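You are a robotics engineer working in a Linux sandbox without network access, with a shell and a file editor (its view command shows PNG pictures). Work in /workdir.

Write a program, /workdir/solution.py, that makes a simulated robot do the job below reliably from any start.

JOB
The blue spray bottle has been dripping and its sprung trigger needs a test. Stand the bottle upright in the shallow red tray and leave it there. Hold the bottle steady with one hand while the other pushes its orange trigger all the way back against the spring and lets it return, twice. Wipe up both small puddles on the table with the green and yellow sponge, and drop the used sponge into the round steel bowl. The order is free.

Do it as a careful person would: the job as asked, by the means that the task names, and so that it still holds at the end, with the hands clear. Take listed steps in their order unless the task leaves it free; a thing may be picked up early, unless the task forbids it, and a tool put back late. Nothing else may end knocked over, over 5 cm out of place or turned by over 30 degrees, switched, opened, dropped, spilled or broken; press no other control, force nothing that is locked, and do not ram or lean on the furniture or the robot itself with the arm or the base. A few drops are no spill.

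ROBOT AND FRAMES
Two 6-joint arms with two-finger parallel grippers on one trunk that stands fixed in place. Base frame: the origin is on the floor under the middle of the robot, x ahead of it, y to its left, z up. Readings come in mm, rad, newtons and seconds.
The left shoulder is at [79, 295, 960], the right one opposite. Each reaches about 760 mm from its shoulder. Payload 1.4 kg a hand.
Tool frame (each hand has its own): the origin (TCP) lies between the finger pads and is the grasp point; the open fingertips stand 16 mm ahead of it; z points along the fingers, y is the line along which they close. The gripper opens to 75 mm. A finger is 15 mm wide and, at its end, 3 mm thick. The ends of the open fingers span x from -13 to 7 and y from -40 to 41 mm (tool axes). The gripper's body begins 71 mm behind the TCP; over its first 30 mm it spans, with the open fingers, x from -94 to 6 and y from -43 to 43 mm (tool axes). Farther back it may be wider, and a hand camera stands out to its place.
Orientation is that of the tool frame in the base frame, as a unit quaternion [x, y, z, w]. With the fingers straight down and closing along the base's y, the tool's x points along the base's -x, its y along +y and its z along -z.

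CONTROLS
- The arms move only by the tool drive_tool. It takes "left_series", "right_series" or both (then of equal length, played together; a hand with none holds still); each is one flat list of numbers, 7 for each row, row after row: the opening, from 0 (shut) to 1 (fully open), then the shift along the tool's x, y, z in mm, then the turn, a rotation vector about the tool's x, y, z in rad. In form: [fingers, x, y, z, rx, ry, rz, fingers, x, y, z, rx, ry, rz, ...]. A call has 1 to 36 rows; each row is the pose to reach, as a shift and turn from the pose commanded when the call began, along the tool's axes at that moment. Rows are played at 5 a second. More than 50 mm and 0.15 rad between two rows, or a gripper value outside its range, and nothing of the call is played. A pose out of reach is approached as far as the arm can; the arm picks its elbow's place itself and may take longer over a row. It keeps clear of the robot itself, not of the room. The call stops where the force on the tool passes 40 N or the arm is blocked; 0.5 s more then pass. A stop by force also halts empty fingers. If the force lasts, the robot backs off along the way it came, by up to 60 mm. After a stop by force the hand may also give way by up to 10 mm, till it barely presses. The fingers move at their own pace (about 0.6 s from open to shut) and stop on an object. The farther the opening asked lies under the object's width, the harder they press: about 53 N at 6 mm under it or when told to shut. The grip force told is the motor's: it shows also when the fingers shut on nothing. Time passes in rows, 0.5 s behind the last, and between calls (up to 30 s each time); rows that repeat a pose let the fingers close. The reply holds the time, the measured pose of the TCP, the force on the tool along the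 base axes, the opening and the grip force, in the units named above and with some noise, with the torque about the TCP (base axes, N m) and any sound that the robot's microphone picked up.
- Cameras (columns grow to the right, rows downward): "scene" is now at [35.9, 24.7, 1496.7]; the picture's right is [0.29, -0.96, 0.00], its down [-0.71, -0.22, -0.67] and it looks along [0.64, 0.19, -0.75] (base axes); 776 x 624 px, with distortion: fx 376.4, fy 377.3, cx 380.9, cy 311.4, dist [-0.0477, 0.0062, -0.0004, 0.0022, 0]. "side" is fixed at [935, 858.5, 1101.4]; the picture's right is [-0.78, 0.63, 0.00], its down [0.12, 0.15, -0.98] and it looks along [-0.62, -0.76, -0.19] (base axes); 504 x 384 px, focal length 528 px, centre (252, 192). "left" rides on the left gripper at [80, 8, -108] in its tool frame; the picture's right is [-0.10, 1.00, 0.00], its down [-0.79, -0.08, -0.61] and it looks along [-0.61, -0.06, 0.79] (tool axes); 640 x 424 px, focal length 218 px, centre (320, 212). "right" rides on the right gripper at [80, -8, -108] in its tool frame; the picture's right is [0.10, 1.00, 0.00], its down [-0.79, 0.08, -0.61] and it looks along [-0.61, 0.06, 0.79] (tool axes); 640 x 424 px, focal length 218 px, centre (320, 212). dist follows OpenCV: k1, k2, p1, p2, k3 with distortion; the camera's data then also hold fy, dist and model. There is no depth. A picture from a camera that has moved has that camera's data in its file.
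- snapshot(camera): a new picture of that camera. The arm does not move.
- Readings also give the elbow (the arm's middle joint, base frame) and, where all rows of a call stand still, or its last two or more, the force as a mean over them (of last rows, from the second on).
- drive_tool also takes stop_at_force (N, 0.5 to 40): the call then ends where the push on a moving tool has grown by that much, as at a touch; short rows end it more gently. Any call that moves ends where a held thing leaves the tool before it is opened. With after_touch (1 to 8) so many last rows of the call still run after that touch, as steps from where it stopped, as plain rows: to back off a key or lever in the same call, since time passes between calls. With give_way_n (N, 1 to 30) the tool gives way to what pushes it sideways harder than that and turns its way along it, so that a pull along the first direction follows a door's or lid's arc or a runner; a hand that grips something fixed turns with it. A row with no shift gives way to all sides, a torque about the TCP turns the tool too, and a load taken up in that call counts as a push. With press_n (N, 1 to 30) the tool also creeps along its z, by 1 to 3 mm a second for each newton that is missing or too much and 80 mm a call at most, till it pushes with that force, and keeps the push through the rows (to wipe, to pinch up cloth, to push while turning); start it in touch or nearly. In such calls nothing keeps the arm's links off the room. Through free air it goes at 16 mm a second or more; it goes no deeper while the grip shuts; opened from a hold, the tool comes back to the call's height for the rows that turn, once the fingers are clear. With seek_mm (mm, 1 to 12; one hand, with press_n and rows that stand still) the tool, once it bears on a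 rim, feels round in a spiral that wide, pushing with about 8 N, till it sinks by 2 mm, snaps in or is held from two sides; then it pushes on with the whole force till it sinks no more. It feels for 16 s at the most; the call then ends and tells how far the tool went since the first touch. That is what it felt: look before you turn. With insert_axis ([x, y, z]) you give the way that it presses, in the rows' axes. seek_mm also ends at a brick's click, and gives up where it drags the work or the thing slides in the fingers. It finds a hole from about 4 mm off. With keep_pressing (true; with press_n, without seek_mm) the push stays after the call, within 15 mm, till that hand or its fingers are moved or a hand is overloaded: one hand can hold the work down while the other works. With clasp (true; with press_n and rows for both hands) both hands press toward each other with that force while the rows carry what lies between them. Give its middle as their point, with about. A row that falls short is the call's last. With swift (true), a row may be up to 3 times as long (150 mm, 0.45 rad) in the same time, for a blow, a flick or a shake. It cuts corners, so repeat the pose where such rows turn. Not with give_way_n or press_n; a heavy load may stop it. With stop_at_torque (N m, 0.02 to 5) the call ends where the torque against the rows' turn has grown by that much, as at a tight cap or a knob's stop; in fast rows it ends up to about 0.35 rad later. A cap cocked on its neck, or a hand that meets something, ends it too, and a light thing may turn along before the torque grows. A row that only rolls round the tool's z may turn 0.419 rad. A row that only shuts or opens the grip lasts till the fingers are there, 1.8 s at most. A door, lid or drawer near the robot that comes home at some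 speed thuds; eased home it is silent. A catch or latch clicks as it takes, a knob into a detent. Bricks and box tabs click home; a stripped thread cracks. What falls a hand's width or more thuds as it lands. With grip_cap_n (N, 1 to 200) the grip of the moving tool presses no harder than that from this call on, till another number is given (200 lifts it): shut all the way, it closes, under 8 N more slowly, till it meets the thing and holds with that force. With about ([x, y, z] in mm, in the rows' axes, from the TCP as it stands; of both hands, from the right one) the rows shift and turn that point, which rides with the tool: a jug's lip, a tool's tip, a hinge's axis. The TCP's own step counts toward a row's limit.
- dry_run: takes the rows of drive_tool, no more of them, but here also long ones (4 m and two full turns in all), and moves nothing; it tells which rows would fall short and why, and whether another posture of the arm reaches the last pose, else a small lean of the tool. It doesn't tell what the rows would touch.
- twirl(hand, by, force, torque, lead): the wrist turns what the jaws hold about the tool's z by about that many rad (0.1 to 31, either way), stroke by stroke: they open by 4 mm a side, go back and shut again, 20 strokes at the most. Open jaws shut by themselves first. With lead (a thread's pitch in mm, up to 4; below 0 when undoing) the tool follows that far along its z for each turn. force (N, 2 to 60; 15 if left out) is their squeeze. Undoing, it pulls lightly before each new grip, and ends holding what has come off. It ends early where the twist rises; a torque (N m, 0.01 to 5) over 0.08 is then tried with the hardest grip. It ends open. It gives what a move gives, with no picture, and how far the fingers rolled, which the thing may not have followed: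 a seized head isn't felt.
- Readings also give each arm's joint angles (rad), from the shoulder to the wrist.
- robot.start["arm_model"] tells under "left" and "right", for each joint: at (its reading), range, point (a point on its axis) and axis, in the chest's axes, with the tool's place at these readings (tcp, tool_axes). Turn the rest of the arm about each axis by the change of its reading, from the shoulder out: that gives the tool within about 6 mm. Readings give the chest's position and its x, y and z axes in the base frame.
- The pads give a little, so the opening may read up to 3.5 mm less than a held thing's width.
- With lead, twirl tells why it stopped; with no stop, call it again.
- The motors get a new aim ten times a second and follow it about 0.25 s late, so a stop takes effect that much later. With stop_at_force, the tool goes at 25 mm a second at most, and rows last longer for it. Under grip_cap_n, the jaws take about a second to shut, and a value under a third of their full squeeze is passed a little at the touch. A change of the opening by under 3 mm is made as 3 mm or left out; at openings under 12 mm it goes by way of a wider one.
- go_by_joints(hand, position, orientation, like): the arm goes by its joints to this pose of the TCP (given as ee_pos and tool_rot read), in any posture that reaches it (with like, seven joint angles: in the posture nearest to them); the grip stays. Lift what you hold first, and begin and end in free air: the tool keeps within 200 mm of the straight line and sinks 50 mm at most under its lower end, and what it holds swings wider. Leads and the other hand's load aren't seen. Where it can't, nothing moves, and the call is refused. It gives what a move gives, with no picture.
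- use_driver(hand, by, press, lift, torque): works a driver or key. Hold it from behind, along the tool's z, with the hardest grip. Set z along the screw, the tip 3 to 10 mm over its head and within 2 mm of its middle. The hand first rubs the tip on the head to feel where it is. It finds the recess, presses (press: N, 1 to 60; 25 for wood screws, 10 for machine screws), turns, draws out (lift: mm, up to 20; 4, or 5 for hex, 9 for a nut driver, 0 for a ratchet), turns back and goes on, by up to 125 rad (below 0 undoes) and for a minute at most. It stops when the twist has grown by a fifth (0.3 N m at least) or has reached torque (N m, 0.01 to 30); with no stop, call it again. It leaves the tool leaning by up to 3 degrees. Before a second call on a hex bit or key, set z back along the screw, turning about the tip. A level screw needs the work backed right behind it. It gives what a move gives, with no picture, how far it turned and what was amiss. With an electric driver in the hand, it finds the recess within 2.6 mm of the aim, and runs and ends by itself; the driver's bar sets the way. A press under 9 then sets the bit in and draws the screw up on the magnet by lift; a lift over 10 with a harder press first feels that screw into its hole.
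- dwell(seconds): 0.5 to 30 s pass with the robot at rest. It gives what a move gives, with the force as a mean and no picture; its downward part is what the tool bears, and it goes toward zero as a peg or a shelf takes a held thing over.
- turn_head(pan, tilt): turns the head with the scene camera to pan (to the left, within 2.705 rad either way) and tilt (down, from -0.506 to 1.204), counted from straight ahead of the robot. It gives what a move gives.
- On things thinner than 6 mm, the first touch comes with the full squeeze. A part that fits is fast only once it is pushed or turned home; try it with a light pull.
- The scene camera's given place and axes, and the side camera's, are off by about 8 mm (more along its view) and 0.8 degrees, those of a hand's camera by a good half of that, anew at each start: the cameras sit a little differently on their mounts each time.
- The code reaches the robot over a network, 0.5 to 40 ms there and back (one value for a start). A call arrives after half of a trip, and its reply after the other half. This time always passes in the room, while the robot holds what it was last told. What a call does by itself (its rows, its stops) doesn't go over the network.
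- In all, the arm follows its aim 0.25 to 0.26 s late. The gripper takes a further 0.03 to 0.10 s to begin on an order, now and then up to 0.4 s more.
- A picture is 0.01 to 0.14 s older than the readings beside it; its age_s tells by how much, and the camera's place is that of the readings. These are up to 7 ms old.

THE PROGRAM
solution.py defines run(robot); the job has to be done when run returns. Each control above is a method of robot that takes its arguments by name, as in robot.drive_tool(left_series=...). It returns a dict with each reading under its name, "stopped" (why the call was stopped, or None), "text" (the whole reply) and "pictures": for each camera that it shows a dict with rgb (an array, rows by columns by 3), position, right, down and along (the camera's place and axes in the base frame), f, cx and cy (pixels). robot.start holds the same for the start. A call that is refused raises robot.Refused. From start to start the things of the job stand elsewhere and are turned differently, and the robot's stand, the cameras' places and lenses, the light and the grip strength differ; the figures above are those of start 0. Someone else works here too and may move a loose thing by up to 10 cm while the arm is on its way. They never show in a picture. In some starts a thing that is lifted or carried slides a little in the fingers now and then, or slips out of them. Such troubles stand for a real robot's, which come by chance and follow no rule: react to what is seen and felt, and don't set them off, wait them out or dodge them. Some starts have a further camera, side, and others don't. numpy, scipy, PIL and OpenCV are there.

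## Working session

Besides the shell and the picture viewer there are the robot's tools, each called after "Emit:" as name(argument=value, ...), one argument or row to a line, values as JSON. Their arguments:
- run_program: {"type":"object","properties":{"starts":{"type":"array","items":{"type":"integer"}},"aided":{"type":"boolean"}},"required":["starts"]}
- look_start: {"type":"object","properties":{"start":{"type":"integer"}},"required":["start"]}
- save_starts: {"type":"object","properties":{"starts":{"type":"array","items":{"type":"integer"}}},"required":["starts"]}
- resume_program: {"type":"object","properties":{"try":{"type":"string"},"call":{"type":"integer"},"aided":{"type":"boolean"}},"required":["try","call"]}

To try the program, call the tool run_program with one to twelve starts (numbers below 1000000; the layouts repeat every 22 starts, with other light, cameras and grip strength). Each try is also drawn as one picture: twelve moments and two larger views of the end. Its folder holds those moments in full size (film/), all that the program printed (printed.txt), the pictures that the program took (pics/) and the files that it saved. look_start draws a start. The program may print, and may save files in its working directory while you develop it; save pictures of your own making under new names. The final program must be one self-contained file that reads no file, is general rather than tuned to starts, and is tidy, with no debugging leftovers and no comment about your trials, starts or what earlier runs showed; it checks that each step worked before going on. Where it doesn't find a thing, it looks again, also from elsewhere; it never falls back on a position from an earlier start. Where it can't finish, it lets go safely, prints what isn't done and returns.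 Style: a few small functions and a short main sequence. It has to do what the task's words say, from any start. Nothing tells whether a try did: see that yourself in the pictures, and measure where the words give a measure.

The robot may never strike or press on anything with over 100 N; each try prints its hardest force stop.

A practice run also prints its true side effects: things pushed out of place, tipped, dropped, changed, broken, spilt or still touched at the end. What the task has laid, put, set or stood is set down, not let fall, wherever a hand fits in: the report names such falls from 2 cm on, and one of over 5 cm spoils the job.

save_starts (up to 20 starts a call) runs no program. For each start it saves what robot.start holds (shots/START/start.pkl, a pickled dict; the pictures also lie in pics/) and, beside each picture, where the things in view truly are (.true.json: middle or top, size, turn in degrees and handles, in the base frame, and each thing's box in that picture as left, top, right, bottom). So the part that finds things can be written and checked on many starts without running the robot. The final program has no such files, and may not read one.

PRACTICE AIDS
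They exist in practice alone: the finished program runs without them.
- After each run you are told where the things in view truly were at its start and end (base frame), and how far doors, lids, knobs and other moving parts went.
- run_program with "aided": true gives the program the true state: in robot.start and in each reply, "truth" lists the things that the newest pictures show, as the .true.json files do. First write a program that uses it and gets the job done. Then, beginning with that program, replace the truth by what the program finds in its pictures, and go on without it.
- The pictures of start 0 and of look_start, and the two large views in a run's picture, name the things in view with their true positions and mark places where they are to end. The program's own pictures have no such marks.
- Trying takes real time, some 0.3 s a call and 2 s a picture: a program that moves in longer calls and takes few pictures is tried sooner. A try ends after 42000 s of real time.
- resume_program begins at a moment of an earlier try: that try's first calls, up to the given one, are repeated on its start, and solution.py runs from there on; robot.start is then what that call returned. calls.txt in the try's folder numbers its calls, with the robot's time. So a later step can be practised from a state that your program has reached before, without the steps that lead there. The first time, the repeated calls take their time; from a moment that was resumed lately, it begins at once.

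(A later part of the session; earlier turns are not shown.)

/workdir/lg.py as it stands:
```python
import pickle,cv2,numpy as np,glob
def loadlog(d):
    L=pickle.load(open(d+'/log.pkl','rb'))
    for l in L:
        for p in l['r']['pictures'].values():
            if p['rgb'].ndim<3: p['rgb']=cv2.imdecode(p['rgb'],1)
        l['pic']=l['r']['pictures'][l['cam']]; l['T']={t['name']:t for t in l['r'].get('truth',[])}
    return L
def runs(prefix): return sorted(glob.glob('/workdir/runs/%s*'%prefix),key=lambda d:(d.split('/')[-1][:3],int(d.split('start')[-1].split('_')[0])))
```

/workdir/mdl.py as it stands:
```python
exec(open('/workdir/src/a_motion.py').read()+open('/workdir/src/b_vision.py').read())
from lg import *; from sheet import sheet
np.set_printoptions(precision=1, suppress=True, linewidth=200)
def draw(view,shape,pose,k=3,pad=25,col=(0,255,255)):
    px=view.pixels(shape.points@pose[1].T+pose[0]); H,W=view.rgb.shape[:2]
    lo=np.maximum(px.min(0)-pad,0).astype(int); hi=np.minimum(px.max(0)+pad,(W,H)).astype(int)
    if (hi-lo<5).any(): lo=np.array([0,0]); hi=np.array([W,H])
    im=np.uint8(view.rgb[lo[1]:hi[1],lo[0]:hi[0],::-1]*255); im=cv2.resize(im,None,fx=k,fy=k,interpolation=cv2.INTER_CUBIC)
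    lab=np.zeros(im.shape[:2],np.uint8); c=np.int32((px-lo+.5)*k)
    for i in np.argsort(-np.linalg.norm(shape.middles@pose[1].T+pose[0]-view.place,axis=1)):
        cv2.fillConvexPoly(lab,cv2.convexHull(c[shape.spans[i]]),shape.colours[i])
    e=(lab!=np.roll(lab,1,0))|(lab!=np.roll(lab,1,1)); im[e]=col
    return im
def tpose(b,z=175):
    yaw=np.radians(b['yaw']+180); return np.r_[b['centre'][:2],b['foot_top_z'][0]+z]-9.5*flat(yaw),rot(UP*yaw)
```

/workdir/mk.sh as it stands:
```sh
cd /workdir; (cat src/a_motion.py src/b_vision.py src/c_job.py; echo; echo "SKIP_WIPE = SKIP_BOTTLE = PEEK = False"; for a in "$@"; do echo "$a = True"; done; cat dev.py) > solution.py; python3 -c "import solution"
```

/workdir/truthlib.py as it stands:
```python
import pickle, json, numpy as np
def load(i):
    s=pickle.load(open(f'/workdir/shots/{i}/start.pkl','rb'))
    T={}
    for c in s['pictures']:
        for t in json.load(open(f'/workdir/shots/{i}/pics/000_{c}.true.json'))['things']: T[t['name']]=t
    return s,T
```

```bash
cd /workdir && sed -n 1,420p src/c_job.py
```

```text
# ---------------------------------------------------------------- the robot as a whole

HEAD_POSES = [(0.0, 1.0), (0.35, 0.9), (-0.35, 0.9)]
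BOTTLE_BALLS = np.array([[0, 0, -130, 45], [0, 0, -70, 45], [15, 0, -10, 38], [10, 0, 25, 55]], float)


class Rig:
    """Both arms and the head."""

    def __init__(self, robot):
        self.robot, readings = robot, dict(robot.start)
        self.arms = [Arm(robot, readings, hand) for hand in ("left", "right")]
        self.bottle = self.last_aim = None

    def other(self, arm):
        return self.arms[arm is self.arms[0]]

    def look(self):
        return View(self.robot.snapshot(camera="scene")["pictures"]["scene"])

    def obstacles(self, arm):
        """Balls that cover the other arm and the bottle."""
        centres, radii = self.other(arm).balls(self.other(arm).joints(self.other(arm).pose))
        if self.bottle is None:
            return centres, radii
        return np.vstack([centres, BOTTLE_BALLS[:, :3] @ self.bottle[1].T + self.bottle[0]]), np.r_[radii, BOTTLE_BALLS[:, 3]]

    def park(self):
        for arm in self.arms:
            if np.linalg.norm(arm.pose[0] - arm.home[0]) > 40:
                arm.travel(arm.home, self.obstacles(arm))

    def prepare(self):
        self.robot.turn_head(pan=HEAD_POSES[0][0], tilt=HEAD_POSES[0][1])
        self.bottle = find_bottle(self.look())
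        for arm in self.arms:
            arm.lift(arm.home[0][2] - 10)
        self.park()
        for arm in self.arms:
            arm.look()

    def survey(self):
        """A picture of the table with the arms out of the way."""
        self.park()
        view = self.look()
        self.bottle = self.seek(find_bottle, view, "bottle")
        view.ignore(BOTTLE, self.bottle)
        return view

    def seek(self, finder, view, name):
        """Find a thing in the view; failing that, with the head turned or with the hands' cameras."""
        found = finder(view)
        for pan, tilt in HEAD_POSES[::-1] if found is None else []:
            self.robot.turn_head(pan=pan, tilt=tilt)
            found = finder(self.look()) if found is None else found
        for arm in self.arms:
            found = finder(arm.look()) if found is None else found
        if found is None:
            raise Trouble(f"the {name} was not found")
        return found

    def reach(self, arm, shape, pose, goal, away, stops, leeway):
        """Bring the hand to its goal on a thing, coming from `away`. Returns the thing's pose as the arm sees it.

        The hand's camera finds the thing anew at each stop; if it is off by more than `leeway`, it has been moved.
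        """
        self.last_aim = arm, goal
        waypoints = [chained(inverse(pose), (goal[0] + share * away, goal[1])) for share in stops]
        arm.travel((goal[0] + away, goal[1]), self.obstacles(arm))
        doubt = np.array([18, 18, 8, 0.05, 0.05, 0.08])
        for waypoint in waypoints:
            seen, quality = arm.look().fit(shape, pose, doubt)
            note("reach", arm.hand, seen[0] - pose[0], np.degrees(rotvec(seen[1] @ pose[1].T)), round(quality, 2))
            if quality < 0.25 or np.linalg.norm((seen[0] - pose[0])[:2]) > leeway or abs(wrap(heading(seen) - heading(pose))) > 0.19:
                raise Trouble("the thing is no longer where it was seen")
            pose, doubt = seen, np.array([6, 6, 5, 0.025, 0.025, 0.04])
            (arm.settle if waypoint is waypoints[0] else arm.creep)(chained(pose, waypoint))
        note("reached", chained(pose, waypoints[-1])[0] - arm.pose[0])
        if np.linalg.norm(chained(pose, waypoints[-1])[0] - arm.pose[0]) > 7:
            raise Trouble("the hand did not get to its place")
        return pose


def misgivings(arm, pose):
    """How often this hand has run into trouble on its way to much the same pose."""
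    return sum(np.linalg.norm(place - pose[0]) < 30 and np.trace(turn.T @ pose[1]) > 2.95 for place, turn in arm.setbacks)


# ---------------------------------------------------------------- wiping

STROKES = np.array([(-9, -44, 0), (-9, 56, 0), (-9, -44, 0)], float)
SWEPT, OVER_THE_BOWL = (55, 76), 90.0


def on_sponge(place, way, lean):
    """The hand's pose on a sponge that lies at the place, with its length along `way`."""
    return standing(place, way, 25)[0], tool(way, lean)


def awkwardness(arm, poses, obstacles):
    """A cost for being near the limits of reach or near obstacles, in these poses and lifted above them."""
    poses = poses + [raised(pose, OVER_THE_BOWL) for pose in poses]
    slack, room = arm.slack(*poses), min(gap(arm.balls(arm.joints(pose)), obstacles) for pose in poses)
    return 40 * ramp(slack, 0.3, 0) - 500 * min(slack, 0) + max(0, 30 - room)


def things_beside(view, sponge):
    """The grid points that show neither the table, dry or wet, nor the sponge."""
    free = np.logical_or(*table_map(view)) | (np.linalg.norm(GRID - sponge[0][:2], axis=2) < 85)
    return GRID[cv2.morphologyEx(np.uint8(~free), cv2.MORPH_OPEN, np.ones((7, 7))) > 0][::3]


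def sponge_in_bowl(view, bowl):
    return any(np.linalg.norm((place - bowl)[:2]) < 58 for colour in ("green", "yellow") for place in view.patches(colour, 36, 35, 140))


class Wiping:
    """Wipes the puddles and leaves the sponge in the bowl, with the left hand."""

    name = "wiping the puddles and putting the sponge in the bowl"

    def __init__(self, rig):
        self.rig, self.arm = rig, rig.arms[0]
        self.puddles = self.bowl = self.lean = self.shift = None

    def obstacles(self):
        centres, radii = self.rig.obstacles(self.arm)
        return np.vstack([centres, self.bowl]), np.r_[radii, 95]

    def take(self, sponge, places):
        """Pick the sponge up, the hand leaning no more than the reach to the places asks for."""
        def cost(hold):
            ways = [arm.outward(place) for place in places]
            beyond = [on_sponge(place + 25 * flat(way), way, hold[1]) for place, way in zip(places, ways)]
            pose = on_sponge(sponge[0], *hold)
            return (awkwardness(arm, [pose], self.obstacles()) + awkwardness(arm, beyond + [pose], self.rig.obstacles(arm))
                    + 20 * hold[1] + 10 * misgivings(arm, pose))

        arm = self.arm
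        way, self.lean = min(itertools.product(heading(sponge) + np.array([0, pi]), (0.35, 0.45, 0.55, 0.65, 0.75)), key=cost)
        goal = on_sponge(sponge[0], way, self.lean)
        note("take", round(np.degrees(way)), self.lean, round(cost((way, self.lean)), 1))
        felt = self.rig.reach(arm, SPONGE, sponge, goal, -90 * goal[1][:, 2] + 60 * (self.lean - 0.35) * UP, (0.45, 0), 25)
        if not 8 < arm.grip(0, grip_cap_n=15) < 62:
            raise Trouble("the sponge was missed")
        arm.taken_at, self.shift = (arm.pose, OVER_THE_BOWL), (felt[0] - sponge[0]) * (X + Y)

    def carry(self, place, way):
        """Lift the sponge and bring it above the place. Returns the hand's pose with it on the table there."""
        start, down = self.arm.pose, on_sponge(place + self.shift, way, self.lean)
        self.arm.settle((np.r_[start[0][:2], down[0][2] + OVER_THE_BOWL], start[1]), within=12)
        self.arm.sweep(raised(down, OVER_THE_BOWL))
        return down

    def strokes(self, puddle, things):
        """The heading of the sponge and its path over the puddle: clear of the things and within easy reach."""
        def cost(choice):
            way, along, across = choice
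            middle = puddle + rot(UP * way) @ (along, across, 0)
            room = (np.abs((things - middle[:2]) @ rot(UP * way)[:2, :2]) - SWEPT).max(axis=1).min(initial=20)
            poses = [on_sponge(point + self.shift, way, self.lean) for point in middle + STROKES[:2] @ rot(UP * way).T]
            return awkwardness(self.arm, poses, self.obstacles()) - 0.5 * room + 0.03 * along ** 2 + 0.1 * abs(across)

        ways = self.arm.outward(puddle) + np.radians([0, 15, -15, 30, -30, 45, -45, 60, -60, 75, -75, 90, -90])
        way, along, across = min(itertools.product(ways, (0, -10, 10, -20), (0, -22, 22)), key=cost)
        note("strokes", round(np.degrees(way)), along, across, round(cost((way, along, across)) + 10, 1))
        return way, puddle + (STROKES + (along, across, 0)) @ rot(UP * way).T

    def wipe(self, way, path):
        """Press the sponge down at the path's start and rub it there and back; the pressed hand drifts ahead meanwhile."""
        down = self.carry(path[0], way)
        self.arm.settle(raised(down, 15), within=5)
        self.arm.line(raised(down, -5), step=8)
        start, turn = self.arm.pose
        points = np.vstack([np.linspace(a, b, 10)[1:] for a, b in zip(path, path[1:])])
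        self.arm.play([(start, turn)] * 6 + [(start + point - path[0], turn) for point in points],
                      press_n=4, insert_axis=(turn.T @ -UP).tolist())
        note("wiped", (self.arm.pose[0] - path[0] - self.shift) @ rot(UP * way), np.degrees(rotvec(self.arm.pose[1] @ down[1].T) @ rot(UP * way)))

    def into_bowl(self):
        """Lower the held sponge into the bowl. If that has left its place, draw the hand aside to find it anew."""
        rig, arm = self.rig, self.arm
        down = self.carry(self.bowl, arm.outward(self.bowl))
        for _ in range(3):
            if bowl_stands_at(rig.look(), self.bowl):
                break
            self.bowl = rig.seek(find_bowl, rig.survey(), "bowl")
            down = on_sponge(self.bowl + self.shift, arm.outward(self.bowl), self.lean)
            arm.travel(raised(down, OVER_THE_BOWL + 30), rig.obstacles(arm))
            arm.settle(raised(down, OVER_THE_BOWL), within=5)
        arm.settle(raised(down, 75), within=4)
        arm.settle(raised(down, 14), within=5, tries=3)

    def advance(self):
        """Do what is missing. Returns True if the picture shows that nothing was."""
        rig, view = self.rig, self.rig.survey()
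        self.bowl = rig.seek(find_bowl, view, "bowl")
        if self.puddles is None:
            wet = self.puddles = rig.seek(find_puddles, view, "pair of puddles")
        else:
            wet = still_wet(view, self.puddles)
        note("wet", wet, "bowl", self.bowl)
        if not wet and sponge_in_bowl(view, self.bowl):
            return True
        sponge = rig.seek(find_sponge, view, "sponge")
        things = things_beside(view, sponge)
        self.take(sponge, wet + [self.bowl])
        for _ in range(3):
            for puddle in wet:
                self.wipe(*self.strokes(puddle, things))
            self.into_bowl()
            wet = still_wet(rig.look(), self.puddles)
            note("left", wet)
            if not wet:
                break
        self.arm.release(90 * UP)
        return False


# ---------------------------------------------------------------- planning the bottle's way

HEAD_HOLDS = [(37 * UP, tool(way, lean)) for way in (0, pi) for lean in np.radians([0, 15, 30, 45, 60])]
PINCHES = [(np.array([14.5, -4 * side, -18.0]), tool(side * pi / 2, pi / 2)) for side in (1, -1)]
CARRY_HEIGHT, TRAY_FLOOR, SAG = 46.0, 4.0, 4.0


def way_in(arm, stand, hold):
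    """From where the hand best comes to a hold on the head (in the bottle's frame), and its slack there."""
    ways = -75 * hold[1][:, 2], 8 * UP - 95 * np.cross(hold[1][:, 1], UP)
    rated = [(arm.slack(chained(stand, (hold[0] + away, hold[1]))), away) for away in ways]
    return max(rated, key=lambda pair: min(pair[0], 0.2))


def way_to_pinch(pinch):
    """From where the hand comes to the trigger: from the side, and high enough for its camera to pass low things."""
    return 30 * UP - 90 * pinch[1][:, 2]


def strain(slack):
    """A cost for being near the joints' limits."""
    return np.inf if slack < 0.04 else 0.7 * ramp(slack, 0.3, 0.04) ** 2


def holding_cost(arm, stand, hold):
    pose = chained(stand, hold)
    slack = arm.slack(pose, raised(pose, CARRY_HEIGHT))
    return strain(min(slack, way_in(arm, stand, hold)[0] + 0.03)) + misgivings(arm, pose) if slack > 0 else np.inf


def best_pinch(rig, holder, stand, hold):
    """The cost of working the trigger while the bottle is held so, and the other hand's pinch for it."""
    arm, rated = rig.other(holder), []
    centres, radii = holder.balls(holder.joints(chained(stand, hold)))
    for pinch in PINCHES:
        poses = [chained(stand, (pinch[0] + away, pinch[1])) for away in (0, way_to_pinch(pinch))]
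        cost = strain(arm.slack(*poses) - 0.1) + misgivings(arm, poses[0])
        for pose in poses if cost < np.inf else []:
            balls = arm.balls(arm.joints(pose))
            cost += strain(gap((balls[0][4:], balls[1][4:]), (centres[4:], radii[4:])) / 150)
        rated.append((cost, pinch))
    return min(rated, key=lambda pair: pair[0])


def hiding_cost(arm, stand, hold, eye):
    """A cost for the arm coming between the head camera and the bottle's foot."""
    sight = np.linspace(stand[0] - COLLAR * UP, eye, 30)
    return 0.6 * ramp(gap(arm.balls(arm.joints(raised(chained(stand, hold), CARRY_HEIGHT))), (sight, 0)), 40, -10)


def free_spots(view, bottle):
    """Places on the bare table, within reach of the tray, where the bottle may stand for a while."""
    bare = cv2.morphologyEx(np.uint8(table_map(view)[0]), cv2.MORPH_CLOSE, np.ones((3, 3)))
    room = cv2.distanceTransform(np.pad(bare, 1), cv2.DIST_L2, 5)[1:-1, 1:-1] * CELL
    _, areas = cv2.connectedComponents(np.uint8(room > 8))
    good = (areas == np.bincount(areas[MIDDLE & (room > 8)]).argmax()) & (room > 68) & (np.abs(GRID[..., 1] + 100) < 280)
    spots = [bottle[0][:2]]
    for spot in GRID[good][np.argsort(-room[good])]:
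        if np.linalg.norm(np.subtract(spots, spot), axis=1).min() > 50:
            spots.append(spot)
    return spots


def candidate_stands(view, bottle, tray):
    """Poses for the bottle, each with a cost for starting from it and one for ending in it.

    The fingers may turn the bottle a little as they shut, and it may stand askew in the tray.
    """
    here = [(standing(bottle[0], heading(bottle) + turn, COLLAR + height_of(bottle, tray)), 2 * abs(turn), np.inf)
            for turn in np.radians([0, 10, -10, 20, -20])]
    there = [(standing(tray[0], heading(tray) + turn + way, COLLAR + TRAY_FLOOR), np.inf, 11 * turn ** 2)
             for way in (0, pi) for turn in np.radians([0, 10, -10, 20, -20, 30, -30])]
    between = [(standing(spot, yaw, COLLAR), np.inf, np.inf) for spot in free_spots(view, bottle) for yaw in np.arange(18) * pi / 9]
    stands, first, final = zip(*here, *there, *between)
    return stands, np.array(first), np.array(final)


def next_carry(rig, view, tray, tested):
    """The first carry of the cheapest way to get the trigger tested and the bottle into the tray.

    Returns the arm, its hold, the bottle's poses before and after, whether that is in the tray, and when to test.
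    """
    stands, first, final = candidate_stands(view, rig.bottle, tray)
    grips = list(itertools.product(rig.arms, HEAD_HOLDS))
    pick = np.array([[holding_cost(arm, stand, hold) for stand in stands] for arm, hold in grips])
    test, put = np.full(pick.shape, 0.0 if tested else np.inf), np.where(np.isfinite(first), np.inf, pick)
    for g, s in zip(*np.nonzero(np.isfinite(pick))):
        arm, hold = grips[g]
        if not tested:
            test[g, s] = best_pinch(rig, arm, stands[s], hold)[0]
        if np.isfinite(final[s]):
            put[g, s] += hiding_cost(arm, stands[s], hold, view.place)
    after_test, before_test = final, np.full(len(stands), np.inf)
    for _ in range(4):
        tested_first = put + after_test
        tested_later = put + np.minimum(test + after_test, before_test)
        rest = np.minimum(test + tested_first.min(axis=1)[:, None], tested_later.min(axis=1)[:, None])
        after_test = np.minimum(final, 1 + (pick + tested_first.min(axis=1)[:, None]).min(axis=0))
        before_test = 1 + (pick + rest).min(axis=0)
    total = first + pick + rest
    g, s = np.unravel_index(total.argmin(), total.shape)
    if total[g, s] == np.inf:
        raise Trouble("the bottle or the tray is out of reach")
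    at_once = not tested and test[g, s] + tested_first[g].min() <= tested_later[g].min()
    end = (tested_first if tested or at_once else tested_later)[g].argmin()
    when = "first" if at_once else "then" if not tested and test[g, end] + after_test[end] <= before_test[end] else None
    note("plan", grips[g][0].hand, "hold", g % 10, "twist", s, "to", stands[end][0], round(np.degrees(heading(stands[end]))), "tray" if np.isfinite(final[end]) else "spot", round(final[end], 1), when, round(total[g, s], 2), len(stands))
    return *grips[g], stands[s], stands[end], np.isfinite(final[end]), when


# ---------------------------------------------------------------- handling the bottle

def height_of(bottle, tray):
    """How high the floor is on which the bottle stands."""
    return TRAY_FLOOR * in_tray(bottle, tray)


def in_tray(bottle, tray):
    """Whether the bottle's whole foot lies within the tray's walls."""
    place, turn = chained(inverse(tray), bottle)
    foot = ovals((-COLLAR, 40.5, 26)) @ turn.T + place
    return bool((np.abs(foot[:, :2]) < (66, 46)).all())


def in_hand(arm, expected):
    """The held bottle's pose in the hand, by the hand's camera."""
    seen, quality = arm.look().fit(BOTTLE, chained(arm.pose, expected), np.array([5, 5, 7, 0.04, 0.04, 0.04]), rounds=20)
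    if quality < 0.25 or arm.read("gripper_width") < 15:
        raise Trouble("the bottle is no longer in the hand")
    return chained(inverse(arm.pose), seen)


def carry_bottle(arm, hold, start, end):
    """Carry the gripped bottle to above `end`, higher by as much as it slides. Returns its pose in the hand by then."""
    held = chained(inverse(arm.pose), start)
    way = [arm.pose] + arm.level_way(arm.pose, chained(end, inverse(held)))
    first = seen = in_hand(arm, inverse(hold))
    note("held", chained(hold, first)[0], np.degrees(rotvec(chained(hold, first)[1])))
    arm.lift(arm.pose[0][2] + CARRY_HEIGHT)
    for waypoint in way:
        seen = in_hand(arm, seen)
        slide = chained(inverse(first), seen)
        note("carry", slide[0], np.degrees(rotvec(slide[1])), round(arm.pose[0][2] - waypoint[0][2]))
        arm.settle(raised(waypoint, CARRY_HEIGHT - slide[0][2]), within=8, tries=2)
    return chained(held, chained(inverse(first), in_hand(arm, seen)))


def bottle_and_tray(rig, bottle, tray):
    """The poses of the held bottle and of the tray by the head camera, starting from the expected ones."""
    view = rig.look()
    seen, quality = view.fit(BOTTLE, bottle, np.array([15, 15, 2, 0.07, 0.07, 0.08]))
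    if quality < 0.15:
        raise Trouble("the bottle is not in the hand as it was taken")
    view.ignore(BOTTLE, seen)
    now = find_tray(view, tray)
    if now is None:
        raise Trouble("the tray is no longer where it was seen")
    note("aim", round(quality, 2), seen[0], now[0] - tray[0], np.degrees(rotvec(seen[1])))
    return seen, standing(now[0], heading(tray) + wrap(heading(now) - heading(tray), pi))


def stand_in_tray(rig, arm, held, tray, inside):
    """Steer the held bottle over its pose `inside` the tray and set it down. Returns the tray's pose by then."""
    down = False
    for turns_left in range(9, -1, -1):
        sag = 0 if down else SAG
        seen, tray = bottle_and_tray(rig, raised(chained(arm.pose, held), -sag), tray)
        if down and in_tray(seen, tray) and (seen[0][2] < TABLE + COLLAR + TRAY_FLOOR + 12 or turns_left < 4):
            return tray
        held = chained(inverse(arm.pose), raised(seen, sag))
        goal = chained(chained(tray, inside), inverse(held))
        miss = np.linalg.norm((seen[0] - COLLAR * seen[1][:, 2] - tray[0])[:2])
        note("  foot", round(miss, 1), goal[0] - arm.pose[0], np.degrees(rotvec(goal[1] @ arm.pose[1].T)))
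        if arm.slack(goal, raised(goal, CARRY_HEIGHT)) < -0.05:
            break
        if down:
            arm.lift(goal[0][2] + CARRY_HEIGHT)
        down = not down and (miss < 5 and seen[1][2, 2] > cos(0.07) or miss < 10 and turns_left < 5)
        if down:
            arm.set_down(goal)
        else:
            arm.settle(raised(goal, CARRY_HEIGHT - TRAY_FLOOR), within=3, tries=3)
    raise Trouble("the bottle did not get into the tray")


def squeeze_trigger(rig, arm, bottle, pinch):
    """One stroke: a finger pushes the trigger back while the other lies behind the neck. True if it clicked home."""
    away = bottle[1] @ way_to_pinch(pinch)
    rig.reach(arm, BOTTLE, bottle, chained(bottle, pinch), away, (0.5, 0.28, 0), 50)
    for force in (40, 200):
        width = arm.grip(0, grip_cap_n=force)
        clicked = "click" in arm.readings["text"]
        note("pinch", width, arm.read("gripper_force"), clicked)
        if clicked:
            break
    arm.release(away)
    return clicked
```

```bash
cd /workdir && sed -n 420,520p src/c_job.py; cat dev.py; cat pp.sh pr.sh; ls
```

```text
class Bottling:
    """Tests the trigger and stands the bottle in the tray."""

    name = "testing the trigger and standing the bottle in the tray"

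    def __init__(self, rig):
        self.rig, self.strokes, self.tray = rig, 0, None

    def test(self, holder, bottle, hold):
        """Work the trigger with the free hand until it has clicked home twice."""
        arm, (cost, pinch) = self.rig.other(holder), best_pinch(self.rig, holder, bottle, hold)
        if cost == np.inf:
            raise Trouble("the trigger is out of reach")
        for _ in range(4):
            self.strokes += squeeze_trigger(self.rig, arm, bottle, pinch)
            if self.strokes == 2:
                return arm.travel(arm.home, self.rig.obstacles(arm))
        raise Trouble("the trigger did not go all the way back")

    def advance(self):
        """Make the next carry. Returns True if the picture shows that none is needed."""
        rig, view = self.rig, self.rig.survey()
        tray = self.tray = rig.seek(lambda view: find_tray(view, self.tray), view, "tray")
        note("bottle", rig.bottle[0], round(np.degrees(heading(rig.bottle))), "tray", tray[0], round(np.degrees(heading(tray))))
        if self.strokes == 2 and in_tray(rig.bottle, tray):
            return True
        arm, hold, start, end, to_tray, when = next_carry(rig, view, tray, self.strokes == 2)
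        away = start[1] @ way_in(arm, start, hold)[1]
        rig.reach(arm, BOTTLE, raised(rig.bottle, height_of(rig.bottle, tray)), chained(start, hold), away, (0.5, 0), 35)
        if not 19 < arm.grip(0, grip_cap_n=200) < 28:
            raise Trouble("the bottle's head was missed")
        arm.taken_at = arm.pose, CARRY_HEIGHT
        if when == "first":
            self.test(arm, start, hold)
        held = carry_bottle(arm, hold, start, end)
        if to_tray:
            inside = chained(inverse(tray), end)
            self.tray = stand_in_tray(rig, arm, held, tray, inside)
            end = chained(self.tray, inside)
        else:
            arm.set_down(chained(end, inverse(held)))
        arm.taken_at, rig.bottle = (arm.pose, CARRY_HEIGHT), end
        if when == "then":
            self.test(arm, end, hold)
        arm.release(end[1] @ way_in(arm, end, hold)[1])
        return False


# ---------------------------------------------------------------- the job

def let_go(arm):
    """Put what the hand holds back where it was taken, and draw the hand back."""
    if arm.taken_at and arm.read("gripper_width") > 8:
        (pose, height), arm.taken_at = arm.taken_at, None
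        if np.linalg.norm((arm.pose[0] - pose[0])[:2]) > 25:
            arm.lift(pose[0][2] + height)
            arm.sweep(raised(pose, height))
        arm.creep(pose)
    if np.linalg.norm(arm.pose[0] - arm.home[0]) > 40:
        ways = -70 * arm.pose[1][:, 2], -90 * np.cross(arm.pose[1][:, 1], UP)
        arm.release(max(ways, key=lambda away: min(0.1, arm.slack((arm.pose[0] + away, arm.pose[1])))))


def attempt(rig, step, *arguments):
    """The step's result, or None if it ran into trouble."""
    try:
        return step(*arguments)
    except (Trouble, rig.robot.Refused) as trouble:
        print("trouble:", trouble)
        if rig.last_aim:
            (arm, goal), rig.last_aim = rig.last_aim, None
            arm.setbacks.append(goal)


def finish(rig, chore):
    """Keep at a chore until it is seen to be done, starting over after any trouble."""
    for _ in range(8):
        done = attempt(rig, chore.advance)
        if done:
            return True
        for arm in sorted(rig.arms, key=lambda arm: arm.taken_at is not None) if done is None else []:
            attempt(rig, let_go, arm)
    return False


def run(robot):
    rig = Rig(robot)
    attempt(rig, rig.prepare)
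    left = [chore for chore in (Wiping(rig), Bottling(rig)) if not finish(rig, chore)]
    for chore in left:
        if not finish(rig, chore):
            print("not done:", chore.name)
    attempt(rig, rig.park)


# ---- development wrapper
import pickle, time
np.set_printoptions(precision=1, suppress=True, linewidth=200)
LOG = []
SPY = []
LAST = {}
class Spy:
    def __init__(s, robot): s.robot = robot; s.start = robot.start; s.Refused = robot.Refused; s.tag = ''; s.n = 0; s.st = dict(robot.start); SPY.append(s)
    def __getattr__(s, k):
        def f(**kw):
            r = getattr(s.robot, k)(**kw); s.n += 1; s.st.update(r)
            if r.get('stopped'): print('  STOP', s.n, r['stopped'])
            for t in r.get('truth', []):
                if t['name'] in ('spray bottle', 'sponge', 'rinse bowl', 'red scrap tray') or 'bowl' in t['name']:
                    c = np.array(t['centre']); o = LAST.get(t['name']); LAST[t['name']] = c
                    near = min(np.linalg.norm(c - s.st[h + '_ee_pos']) for h in ('left', 'right'))
                    held = any(s.st[h + '_gripper_force'] > 5 and s.st[h + '_gripper_width'] > 5 and np.linalg.norm(c - s.st[h + '_ee_pos']) < 145 for h in ('left', 'right'))
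                    if o is not None and np.linalg.norm(c - o) > 8 and not held: print('  MOVED c%d t%.0f' % (s.n, s.st['time_s']), t['name'], o, c, 'tilt', t.get('tilt'), 'yaw', t.get('yaw'), 'hand at', round(near))
            if 'heard' in r.get('text', '') or 'thud' in r.get('text', ''): print('  SOUND', s.n, [l for l in r['text'].splitlines() if 'heard' in l or 'thud' in l])
            if k == 'snapshot':
                r2 = {a: b for a, b in r.items() if a != 'text'}
                LOG.append(dict(tag=s.tag + ' c%d' % s.n, cam=kw['camera'], r=r2, st={a: b for a, b in s.st.items() if a.startswith(('left', 'right'))}))
            return r
        return f
def tr(st, n):
    return next((t for t in st.get('truth', []) if n in t['name']), None)
def note(*a):
    s = SPY[0]; s.tag = str(a[0]); b = tr(s.st, 'spray bottle'); g = tr(s.st, 'trigger'); t = tr(s.st, 'red scrap')
    print('c%d p%d t%.0f' % (s.n, len(LOG), s.st['time_s']), *a, *(['| B', b['centre'], b['yaw'], 'tilt', b['tilt'], 'z', b['foot_top_z'][0]] if b and a[0] not in ('wet', 'bowl', 'left', 'take', 'strokes') else []), *(['tg', g['now']] if g and a[0] == 'pinch' else []), *(['T', t['centre'][:2]] if t and a[0] in ('aim', 'down') else []))
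def peek(*cams):
    for c in cams if PEEK else []: SPY[0].snapshot(camera=c)
if SKIP_WIPE: Wiping.advance = lambda s: True
if SKIP_BOTTLE: Bottling.advance = lambda s: True
_run = run
def run(robot):
    spy = Spy(robot); t0 = time.time()
    try: _run(spy)
    except Exception:
        import traceback; traceback.print_exc(); print(traceback.format_exc())
    for l in LOG:
        for p in l['r']['pictures'].values(): p['rgb'] = cv2.imencode('.png', p['rgb'])[1]
    pickle.dump(LOG, open('log.pkl', 'wb'))
    print('calls', spy.n, 'real', round(time.time() - t0))
    print('\n' * 3000)
#!/bin/bash
# short log: pp.sh PREFIX pattern maxlines
for d in $(ls -d /workdir/runs/$1* | sort -V); do echo "== $(basename $d)"; grep -v '^$' $d/printed.txt | grep -E "${2:-plan|STOP|trouble|MOVED|thud|Error|not done|False}" | sed 's/\.0\([],]\)/\1/g; s/  */ /g; s/| B.*tg/tg/; s/| B.*//; s/\. / /g; s/\.\]/]/g' | uniq | head -${3:-10} | cut -c1-130; done
#!/bin/bash
# print logs: pr.sh PREFIX [egrep pattern]
for d in $(ls -d /workdir/runs/$1* | sort -V); do echo "== $(basename $d)"; grep -v '^$' $d/printed.txt | grep -E "${2:-.}" | sed 's/\.0\([],]\)/\1/g; s/  */ /g' | cut -c1-${3:-200}; done
all_truth.txt
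base.py
body.pkl
bowl.pkl
camerr.py
crop.py
data.py
dev.py
e1.py
e2.py
e3.py
e4.py
e5.py
e6.py
exp_bowl.py
exp_moved.py
exp_pinch.py
exp_replay.py
feas.py
kin.py
lg.py
mdl.py
mk.sh
ov.py
parked.pkl
pics
pp.sh
pr.sh
prof.py
runs
scenes.pkl
sheet.py
shots
solution.py
src
src_v3
src_v4
start0
t1.py
t10.py
t11.py
t12.py
t13.py
t14.py
t15.py
t16.py
t17.py
t18.py
t19.py
t19b.py
t2.py
t20.py
t21.py
t22.py
t23.py
t3.py
t30.py
t31.py
t32.py
t33.py
t34.py
t35.py
t36.py
t4.py
t40.py
t41.py
t42.py
t43.py
t44.py
t45.py
t46.py
t47.py
t48.py
t5.py
t6.py
t7.py
t8.py
t9.py
truthlib.py
v
```

```bash
cd /workdir && cat t48.py; ls runs | sed 's/_start.*//' | sort | uniq -c | tail -14; python3 t48.py 029 028 027 026 025 024 023 2>&1 | tail -70
```

```text
import re,sys,numpy as np
from lg import runs
def B(l):
    m=re.search(r'\| B \[([^\]]*)\] (\S+) tilt (\S+)',l); return np.array(eval('['+m[1]+']')),float(m[2]),float(m[3])
for r in sum([runs(a) for a in sys.argv[1:]],[]):
    L=[l for l in open(r+'/printed.txt').read().splitlines() if re.match(r'c\d+ p\d+ t\d+ (reach|pinch|plan)',l)]
    o=[]
    for i,l in enumerate(L):
        if ' plan ' in l: plan=re.search(r'plan (\w)\w+ hold (\d)',l).groups()
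        if ' pinch ' in l and ' reached' in L[i-1]:
            a,b,c=B(L[i-2]),B(L[i-1]),B(l); u=np.radians(a[1]+180); R=np.array([[np.cos(u),np.sin(u)],[-np.sin(u),np.cos(u)]])
            o.append('%s%s h%d in%s t%d sq%s t%d'%(*plan,(a[1]+360)%360-180,np.round(R@(b[0]-a[0])[:2]).astype(int),b[2],np.round(R@(c[0]-b[0])[:2]).astype(int),c[2]))
    print(r[-13:].replace('start',''),' | '.join(o).replace('  ',' '))
      1 017
      1 018
     12 019
      1 020
      1 021
     12 022
      3 023
      3 024
      8 025
      4 026
      1 027
      8 028
      8 029
      1 030
/029_201 l7 h-179 in[0 0] t0 sq[0 0] t0 | l7 h-179 in[ 0 -1] t0 sq[1 1] t0
/029_210 r3 h76 in[ 1 -10] t4 sq[3 1] t4 | r3 h76 in[-1 -8] t5 sq[7 3] t5
029_1003 r7 h-159 in[0 0] t1 sq[ 2 -2] t0 | r7 h-158 in[0 0] t1 sq[1 0] t1
029_1013 r2 h16 in[ 0 -6] t0 sq[ 2 -1] t1 | r2 h16 in[ 0 -2] t0 sq[ 3 -2] t1
029_1014 r3 h30 in[ 0 -2] t2 sq[1 0] t2 | r3 h30 in[ 0 -2] t2 sq[ 2 -1] t2
029_1018 r6 h173 in[-1 0] t1 sq[ 2 -1] t0 | r6 h173 in[0 0] t1 sq[ 2 -1] t0
029_1020 r7 h179 in[0 0] t1 sq[ 0 -2] t1 | r7 h179 in[ 0 -1] t2 sq[ 1 -1] t2
029_1032 r8 h-161 in[0 0] t1 sq[1 0] t1 | r8 h-161 in[0 0] t2 sq[ 1 -1] t1
028_1003 r8 h-162 in[0 0] t0 sq[1 0] t1 | r8 h-162 in[0 0] t0 sq[ 2 -2] t1
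028_1008 l9 h178 in[-1 -1] t0 sq[1 1] t0 | l9 h178 in[-1 -1] t0 sq[1 0] t0
028_1009 r8 h-148 in[0 0] t3 sq[ 0 -1] t3 | r8 h-147 in[0 0] t3 sq[-1 -1] t3
028_1012 r3 h4 in[ 0 -4] t0 sq[ 1 -3] t1 | r3 h5 in[ 0 -1] t0 sq[ 2 -2] t0
028_1013 r2 h16 in[ 5 -24] t4 sq[5 8] t3 | r2 h16 in[ 16 -11] t6 sq[ 4 10] t5 | r2 h18 in[ -4 -15] t7 sq[ 1 -4] t7 | r2 h15 in[ 3 -26] t9 sq[5 9] t7 | r2 h15 in[ 0 -4] t0 sq[ 4 -2] t1
028_1017 l8 h176 in[ 0 -1] t0 sq[1 1] t0 | l8 h176 in[ 0 -1] t0 sq[1 1] t0
028_1023 l8 h-175 in[0 0] t0 sq[0 1] t0 | l8 h-175 in[ 0 -1] t0 sq[0 1] t0
028_1026 r9 h-178 in[0 0] t0 sq[ 0 -1] t0 | r9 h-178 in[0 0] t0 sq[ 0 -1] t0
027_1009 
026_1009 
026_1013 
026_1023 
026_1026 
s/025_19 
/025_205 
025_1009 
025_1013 
025_1017 
025_1020 
025_1023 
025_1026 
024_1013 
024_1023 
024_1026 
023_1013 
023_1023 
023_1026 
```

```bash
cd /workdir && cp -r src src_v5 && sed -i 's/np.array(\[14.5, -4 \* side, -18.0\])/np.array([14.5, -7 * side, -20.0])/' src/c_job.py && grep -n "^PINCHES" src/c_job.py && bash mk.sh SKIP_WIPE
```

```text
225:PINCHES = [(np.array([14.5, -7 * side, -20.0]), tool(side * pi / 2, pi / 2)) for side in (1, -1)]
```

Emit:
run_program(
  starts=[210,1013,1012,1014,1003,1008],
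  aided=true,
)

```text
start 210: the program ran to its end; ended at 104 s after 101 calls; force stops 0; side effects: sponge was laid on the spill, not wiped over it; picture: runs/031_start210/film.png
truly, at the start (base frame, mm): spray bottle middle [470.0, -283.0, 872.0], turned 97.0 degrees; red scrap tray middle [529.0, -93.0, 771.0], turned 76.0 degrees; glass cleaner bottle trigger middle [474.0, -313.0, 940.0], turned to -0.0 degrees (shut 0.0, open 20.0); sponge middle [373.0, 183.0, 776.0]; rinse bowl middle [469.0, 407.0, 791.0], turned 91.0 degrees; steel dish middle [450.0, -550.0, 771.0], turned -90.0 degrees; pierced flasher leaf middle [451.0, -550.0, 765.0], turned -88.0 degrees; spoilt leaf middle [511.0, -89.0, 765.0], turned -91.0 degrees; spoilt leaf middle [546.0, -97.0, 765.0], turned 84.0 degrees
truly, at the end (base frame, mm): spray bottle middle [537.0, -77.0, 877.0], turned -104.0 degrees; red scrap tray middle [530.0, -92.0, 771.0], turned 76.0 degrees; glass cleaner bottle trigger middle [544.0, -47.0, 945.0], turned to -0.0 degrees (shut 0.0, open 20.0); sponge middle [373.0, 183.0, 776.0]; rinse bowl middle [469.0, 407.0, 791.0], turned 91.0 degrees; steel dish middle [450.0, -550.0, 771.0], turned -90.0 degrees; pierced flasher leaf middle [451.0, -550.0, 765.0], turned -88.0 degrees
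truly, parts that move: glass cleaner bottle trigger turns from 0 (shut) to 20 (open) degrees: -0 at the start, -0 to 20 on the way, -0 at the end

start 1013: the program ran to its end; ended at 94 s after 95 calls; force stops 0; side effects: sponge was laid on the spill, not wiped over it; picture: runs/031_start1013/film.png
truly, at the start (base frame, mm): spray bottle middle [453.0, -205.0, 872.0], turned -164.0 degrees; red scrap tray middle [473.0, -83.0, 771.0], turned 156.0 degrees; glass cleaner bottle trigger middle [483.0, -196.0, 940.0], turned to -0.0 degrees (shut 0.0, open 20.0); sponge middle [405.0, 180.0, 776.0]; rinse bowl middle [435.0, 344.0, 791.0], turned 175.0 degrees; steel dish middle [450.0, -550.0, 771.0], turned -90.0 degrees; pierced flasher leaf middle [451.0, -550.0, 765.0], turned -88.0 degrees; spoilt leaf middle [480.0, -67.0, 765.0], turned 164.0 degrees; spoilt leaf middle [466.0, -100.0, 765.0], turned -11.0 degrees
truly, at the end (base frame, mm): spray bottle middle [486.0, -86.0, 877.0], turned 153.0 degrees; red scrap tray middle [473.0, -83.0, 771.0], turned 156.0 degrees; glass cleaner bottle trigger middle [513.0, -99.0, 945.0], turned to -0.0 degrees (shut 0.0, open 20.0); sponge middle [405.0, 180.0, 776.0]; rinse bowl middle [435.0, 344.0, 791.0], turned 175.0 degrees; steel dish middle [450.0, -550.0, 771.0], turned -90.0 degrees; pierced flasher leaf middle [451.0, -550.0, 765.0], turned -88.0 degrees
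truly, parts that move: glass cleaner bottle trigger turns from 0 (shut) to 20 (open) degrees: -0 at the start, -0 to 20 on the way, -0 at the end

start 1012: the program ran to its end; ended at 94 s after 94 calls; force stops 0; side effects: sponge was laid on the spill, not wiped over it; picture: runs/031_start1012/film.png
truly, at the start (base frame, mm): spray bottle middle [420.0, -103.0, 872.0], turned -177.0 degrees; red scrap tray middle [555.0, -55.0, 771.0], turned -110.0 degrees; glass cleaner bottle trigger middle [451.0, -101.0, 940.0], turned to -0.0 degrees (shut 0.0, open 20.0); sponge middle [469.0, 268.0, 776.0]; rinse bowl middle [536.0, 453.0, 791.0], turned 124.0 degrees; steel dish middle [500.0, -500.0, 771.0], turned -90.0 degrees; pierced flasher leaf middle [501.0, -500.0, 765.0], turned -88.0 degrees; spoilt leaf middle [539.0, -49.0, 765.0], turned -102.0 degrees
truly, at the end (base frame, mm): spray bottle middle [558.0, -47.0, 877.0], turned -112.0 degrees; red scrap tray middle [555.0, -55.0, 771.0], turned -110.0 degrees; glass cleaner bottle trigger middle [569.0, -18.0, 945.0], turned to -0.0 degrees (shut 0.0, open 20.0); sponge middle [469.0, 268.0, 776.0]; rinse bowl middle [536.0, 453.0, 791.0], turned 124.0 degrees; steel dish middle [500.0, -500.0, 771.0], turned -90.0 degrees; pierced flasher leaf middle [501.0, -500.0, 765.0], turned -88.0 degrees
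truly, parts that move: glass cleaner bottle trigger turns from 0 (shut) to 20 (open) degrees: -0 at the start, -0 to 20 on the way, -0 at the end

start 1014: the program ran to its end; ended at 90 s after 89 calls; force stops 0; side effects: sponge was laid on the spill, not wiped over it; picture: runs/031_start1014/film.png
truly, at the start (base frame, mm): spray bottle middle [516.0, -228.0, 872.0], turned 164.0 degrees; red scrap tray middle [507.0, -100.0, 771.0], turned -159.0 degrees; glass cleaner bottle trigger middle [546.0, -236.0, 940.0], turned to -0.0 degrees (shut 0.0, open 20.0); sponge middle [356.0, 116.0, 776.0]; rinse bowl middle [442.0, 424.0, 791.0], turned -62.0 degrees; steel dish middle [450.0, -550.0, 771.0], turned -90.0 degrees; pierced flasher leaf middle [451.0, -550.0, 765.0], turned -88.0 degrees; spoilt leaf middle [501.0, -84.0, 765.0], turned -151.0 degrees; spoilt leaf middle [514.0, -117.0, 765.0], turned 34.0 degrees
truly, at the end (base frame, mm): spray bottle middle [534.0, -91.0, 877.0], turned -160.0 degrees; red scrap tray middle [509.0, -99.0, 771.0], turned -159.0 degrees; glass cleaner bottle trigger middle [563.0, -80.0, 945.0], turned to -0.0 degrees (shut 0.0, open 20.0); sponge middle [356.0, 116.0, 776.0]; rinse bowl middle [442.0, 424.0, 791.0], turned -62.0 degrees; steel dish middle [450.0, -550.0, 771.0], turned -90.0 degrees; pierced flasher leaf middle [451.0, -550.0, 765.0], turned -88.0 degrees
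truly, parts that move: glass cleaner bottle trigger turns from 0 (shut) to 20 (open) degrees: -0 at the start, -0 to 20 on the way, -0 at the end

start 1003: the program ran to its end; ended at 205 s after 202 calls; force stops 0; side effects: sponge was laid on the spill, not wiped over it; picture: runs/031_start1003/film.png
truly, at the start (base frame, mm): spray bottle middle [452.0, -385.0, 872.0], turned -31.0 degrees; red scrap tray middle [497.0, -189.0, 771.0], turned -58.0 degrees; glass cleaner bottle trigger middle [425.0, -369.0, 940.0], turned to -0.0 degrees (shut 0.0, open 20.0); sponge middle [373.0, 118.0, 776.0]; rinse bowl middle [427.0, 381.0, 791.0], turned 8.0 degrees; spoilt leaf middle [482.0, -198.0, 765.0], turned -50.0 degrees; spoilt leaf middle [513.0, -179.0, 765.0], turned 136.0 degrees; marker pen middle [666.0, -94.0, 779.0], turned -169.0 degrees; marker cap middle [675.0, -146.0, 780.0], turned -169.0 degrees
truly, at the end (base frame, mm): spray bottle middle [497.0, -189.0, 877.0], turned -60.0 degrees; red scrap tray middle [501.0, -185.0, 771.0], turned -58.0 degrees; glass cleaner bottle trigger middle [482.0, -162.0, 945.0], turned to -0.0 degrees (shut 0.0, open 20.0); sponge middle [373.0, 118.0, 776.0]; rinse bowl middle [427.0, 381.0, 791.0], turned 8.0 degrees; steel dish middle [450.0, -600.0, 771.0], turned -90.0 degrees; pierced flasher leaf middle [451.0, -600.0, 765.0], turned -88.0 degrees; spoilt leaf middle [486.0, -195.0, 764.0], turned -50.0 degrees
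truly, parts that move: glass cleaner bottle trigger turns from 0 (shut) to 20 (open) degrees: -0 at the start, -0 to 20 on the way, -0 at the end; right tackle box latch turns from 0 (shut) to 80 (open) degrees: -0 at the start, -0 to -0 on the way, -0 at the end

start 1008: the program ran to its end; ended at 140 s after 138 calls; force stops 0; side effects: sponge was laid on the spill, not wiped over it; picture: runs/031_start1008/film.png
truly, at the start (base frame, mm): spray bottle middle [407.0, -364.0, 872.0], turned -103.0 degrees; red scrap tray middle [460.0, -197.0, 771.0], turned 108.0 degrees; glass cleaner bottle trigger middle [413.0, -334.0, 940.0], turned to -0.0 degrees (shut 0.0, open 20.0); sponge middle [317.0, 162.0, 776.0]; rinse bowl middle [435.0, 378.0, 791.0], turned -118.0 degrees; spoilt leaf middle [442.0, -203.0, 765.0], turned -59.0 degrees; spoilt leaf middle [476.0, -192.0, 765.0], turned 116.0 degrees; marker cap middle [625.0, -96.0, 780.0], turned -169.0 degrees; marker pen middle [616.0, -44.0, 779.0], turned -169.0 degrees
truly, at the end (base frame, mm): spray bottle middle [468.0, -209.0, 877.0], turned 108.0 degrees; red scrap tray middle [460.0, -197.0, 771.0], turned 108.0 degrees; glass cleaner bottle trigger middle [477.0, -238.0, 945.0], turned to -0.0 degrees (shut 0.0, open 20.0); sponge middle [317.0, 162.0, 776.0]; rinse bowl middle [435.0, 378.0, 791.0], turned -118.0 degrees; steel dish middle [400.0, -550.0, 771.0], turned -90.0 degrees; pierced flasher leaf middle [401.0, -550.0, 765.0], turned -88.0 degrees; spoilt leaf middle [442.0, -203.0, 764.0], turned -59.0 degrees; spoilt leaf middle [476.0, -192.0, 764.0], turned 116.0 degrees
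truly, parts that move: glass cleaner bottle trigger turns from 0 (shut) to 20 (open) degrees: -0 at the start, -0 to 20 on the way, -0 at the end
```

```bash
cd /workdir && python3 t48.py 031; ./pp.sh 031 'plan|STOP|trouble|MOVED|thud|Error|not done|pinch' 14
```

```text
/031_210 r3 h76 in[ 1 -3] t3 sq[5 1] t2 | r3 h76 in[0 0] t3 sq[4 1] t3
031_1003 l9 h138 in[ 1 -1] t1 sq[0 1] t0 | l9 h138 in[ 0 -1] t1 sq[0 1] t1
031_1008 r2 h17 in[0 0] t2 sq[6 0] t3 | r2 h17 in[0 0] t2 sq[ 6 -2] t3
031_1012 r3 h2 in[ 0 -1] t0 sq[ 2 -2] t0 | r3 h3 in[ 0 -1] t0 sq[2 0] t1
031_1013 r3 h16 in[0 0] t0 sq[ 3 -2] t0 | r3 h16 in[0 0] t0 sq[ 2 -2] t1
031_1014 r2 h20 in[1 0] t1 sq[5 0] t2 | r2 h20 in[0 0] t2 sq[4 0] t3
== 031_start210
c7 p4 t6 plan right hold 3 twist 3 to [521.3 -95.7 934 ] 76 tray 0.0 then 0.73 55 
c70 p22 t68 pinch 48.4 32.0 True tg 20.0
c92 p25 t89 pinch 50.2 32.9 True tg 20.0
== 031_start1003
c7 p4 t6 plan right hold 9 twist 0 to [ 495.8 -192.2 934 ] 131 tray 0.3 None 2.03 73 
c56 p17 t53 plan left hold 9 twist 0 to [658 78 930] 140 spot inf then 1.02 73 
c116 p31 t113 pinch 52.4 33.0 True tg 20.0
c138 p34 t134 pinch 52.1 32.5 True tg 20.0
c147 p35 t150 plan left hold 9 twist 0 to [ 495.8 -192.2 934 ] 121 tray 0.0 None 0.0 55 
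== 031_start1008
c7 p4 t6 plan right hold 2 twist 4 to [456 -24 930] 20 spot inf then 2.08 91 
c62 p19 t60 pinch 49.9 31.2 True tg 20.0
c81 p22 t78 pinch 49.9 35.6 True tg 20.0
c90 p23 t92 plan left hold 4 twist 0 to [ 458.4 -180.7 934 ] -72 tray 0.0 None 0.0 109 
== 031_start1012
c7 p4 t5 plan right hold 3 twist 0 to [540.7 -53 934 ] 69 tray 0.0 first 0.04 55 
c34 p9 t37 pinch 50.4 34.2 True tg 20.0
c54 p12 t56 pinch 50.0 35.1 True tg 20.0
== 031_start1013
c7 p4 t5 plan right hold 3 twist 0 to [477.6 -78.5 934 ] -24 tray 0.0 first 0.27 91 
c33 p9 t35 pinch 49.0 30.1 True tg 20.0
c57 p12 t57 pinch 50.8 31.0 True tg 20.0
== 031_start1014
c7 p4 t6 plan right hold 2 twist 0 to [ 504.8 -111.2 934 ] 17 tray 0.0 then 0.0 109 
c62 p18 t58 pinch 50.9 35.6 True tg 20.0
c80 p21 t75 pinch 50.1 32.5 True tg 20.0
```

```bash
cd /workdir && cat t14.py; time python3 t14.py 2>&1 | tail -30
```

```text
from mdl import *
exec(open('src/c_job.py').read())
from truthlib import load
import time
def note(*a): print("  ",*[x for x in a[1:]])
class Rb: start=load(0)[0]
rig=Rig(Rb)
for i in range(22):
    s,T=load(i); b=tpose(T['spray bottle'],170); t=T['red scrap tray']; tray=standing(t['centre'],np.radians(t['yaw']))
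    v=View(loadlog(runs('009')[i])[0]['pic']) if i<11 else v
    if i==11: free_spots=lambda v,b:[b[0][:2],np.array([430,100.]),np.array([480,120.]),np.array([400,170.])]
    rig.bottle=b; tested=False; t0=time.time(); print(i,b[0],round(np.degrees(heading(b))),tray[0],t['yaw'])
    for k in range(4):
        arm,hold,start,end,to_tray,when=next_carry(rig,v,tray,tested); tested|=when is not None; rig.bottle=end
        if tested and to_tray: break
print(time.time()-t0)
   right hold 7 twist 2 to [410. -84. 934.] 169 tray 0.0 first 0.87 109
9 [ 504.1 -213.   930. ] -109 [385. -79. 760.] 15.0
   right hold 8 twist 0 to [385. -79. 934.] -165 tray 0.0 first 0.1 109
10 [ 471.5 -339.8  930. ] -179 [ 417. -115.  760.] -149.0
   right hold 7 twist 1 to [ 417. -115.  934.] -149 tray 0.0 first 0.38 73
11 [ 443.3 -350.1  930. ] 167 [391. -81. 760.] 85.0
   right hold 8 twist 3 to [391. -81. 934.] -95 tray 0.0 first 0.7 91
12 [ 468.8 -273.6  930. ] -83 [529. -93. 760.] 76.0
   right hold 3 twist 3 to [529. -93. 934.] 76 tray 0.0 then 0.82 91
13 [ 460.1 -389.9  930. ] 149 [ 497. -189.  760.] -58.0
   right hold 9 twist 0 to [480. 120. 930.] 180 spot inf None 1.07 91
   left hold 9 twist 0 to [ 497. -189.  934.] 122 tray 0.0 first 0.07 91
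14 [ 478.5 -278.7  930. ] -178 [572. -72. 760.] -94.0
   right hold 9 twist 0 to [572. -72. 934.] -104 tray 0.3 first 0.35 91
15 [ 410.6 -256.3  930. ] -143 [ 438. -123.  760.] 48.0
   right hold 7 twist 0 to [ 438. -123.  934.] -132 tray 0.0 first 0.0 91
16 [ 481.7 -346.1  930. ] -156 [415. -42. 760.] -105.0
   right hold 7 twist 0 to [415. -42. 934.] -105 tray 0.0 first 0.07 91
17 [ 545.4 -357.5  930. ] -152 [463. -90. 760.] -139.0
   right hold 7 twist 0 to [463. -90. 934.] -139 tray 0.0 then 0.47 91
18 [ 404.9 -373.3  930. ] 77 [ 460. -197.  760.] 108.0
   right hold 3 twist 4 to [430. 100. 930.] 0 spot inf None 2.12 91
   left hold 4 twist 0 to [ 460. -197.  934.] -72 tray 0.0 first 0.1 91
19 [ 468.8 -410.8  930. ] -120 [ 547. -185.  760.] -149.0
   right hold 8 twist 2 to [ 547. -185.  934.] -149 tray 0.0 then 0.41 91
20 [ 522.5 -359.   930. ] 180 [ 488. -134.  760.] -160.0
   right hold 7 twist 0 to [ 488. -134.  934.] -160 tray 0.0 then 0.01 91
21 [ 482.7 -342.5  930. ] 94 [ 506. -119.  760.] 14.0
   right hold 8 twist 3 to [ 506. -119.  934.] -166 tray 0.0 then 0.7 91
0.2733163833618164
real	0m9.251s
user	0m10.468s
sys	0m0.156s
```

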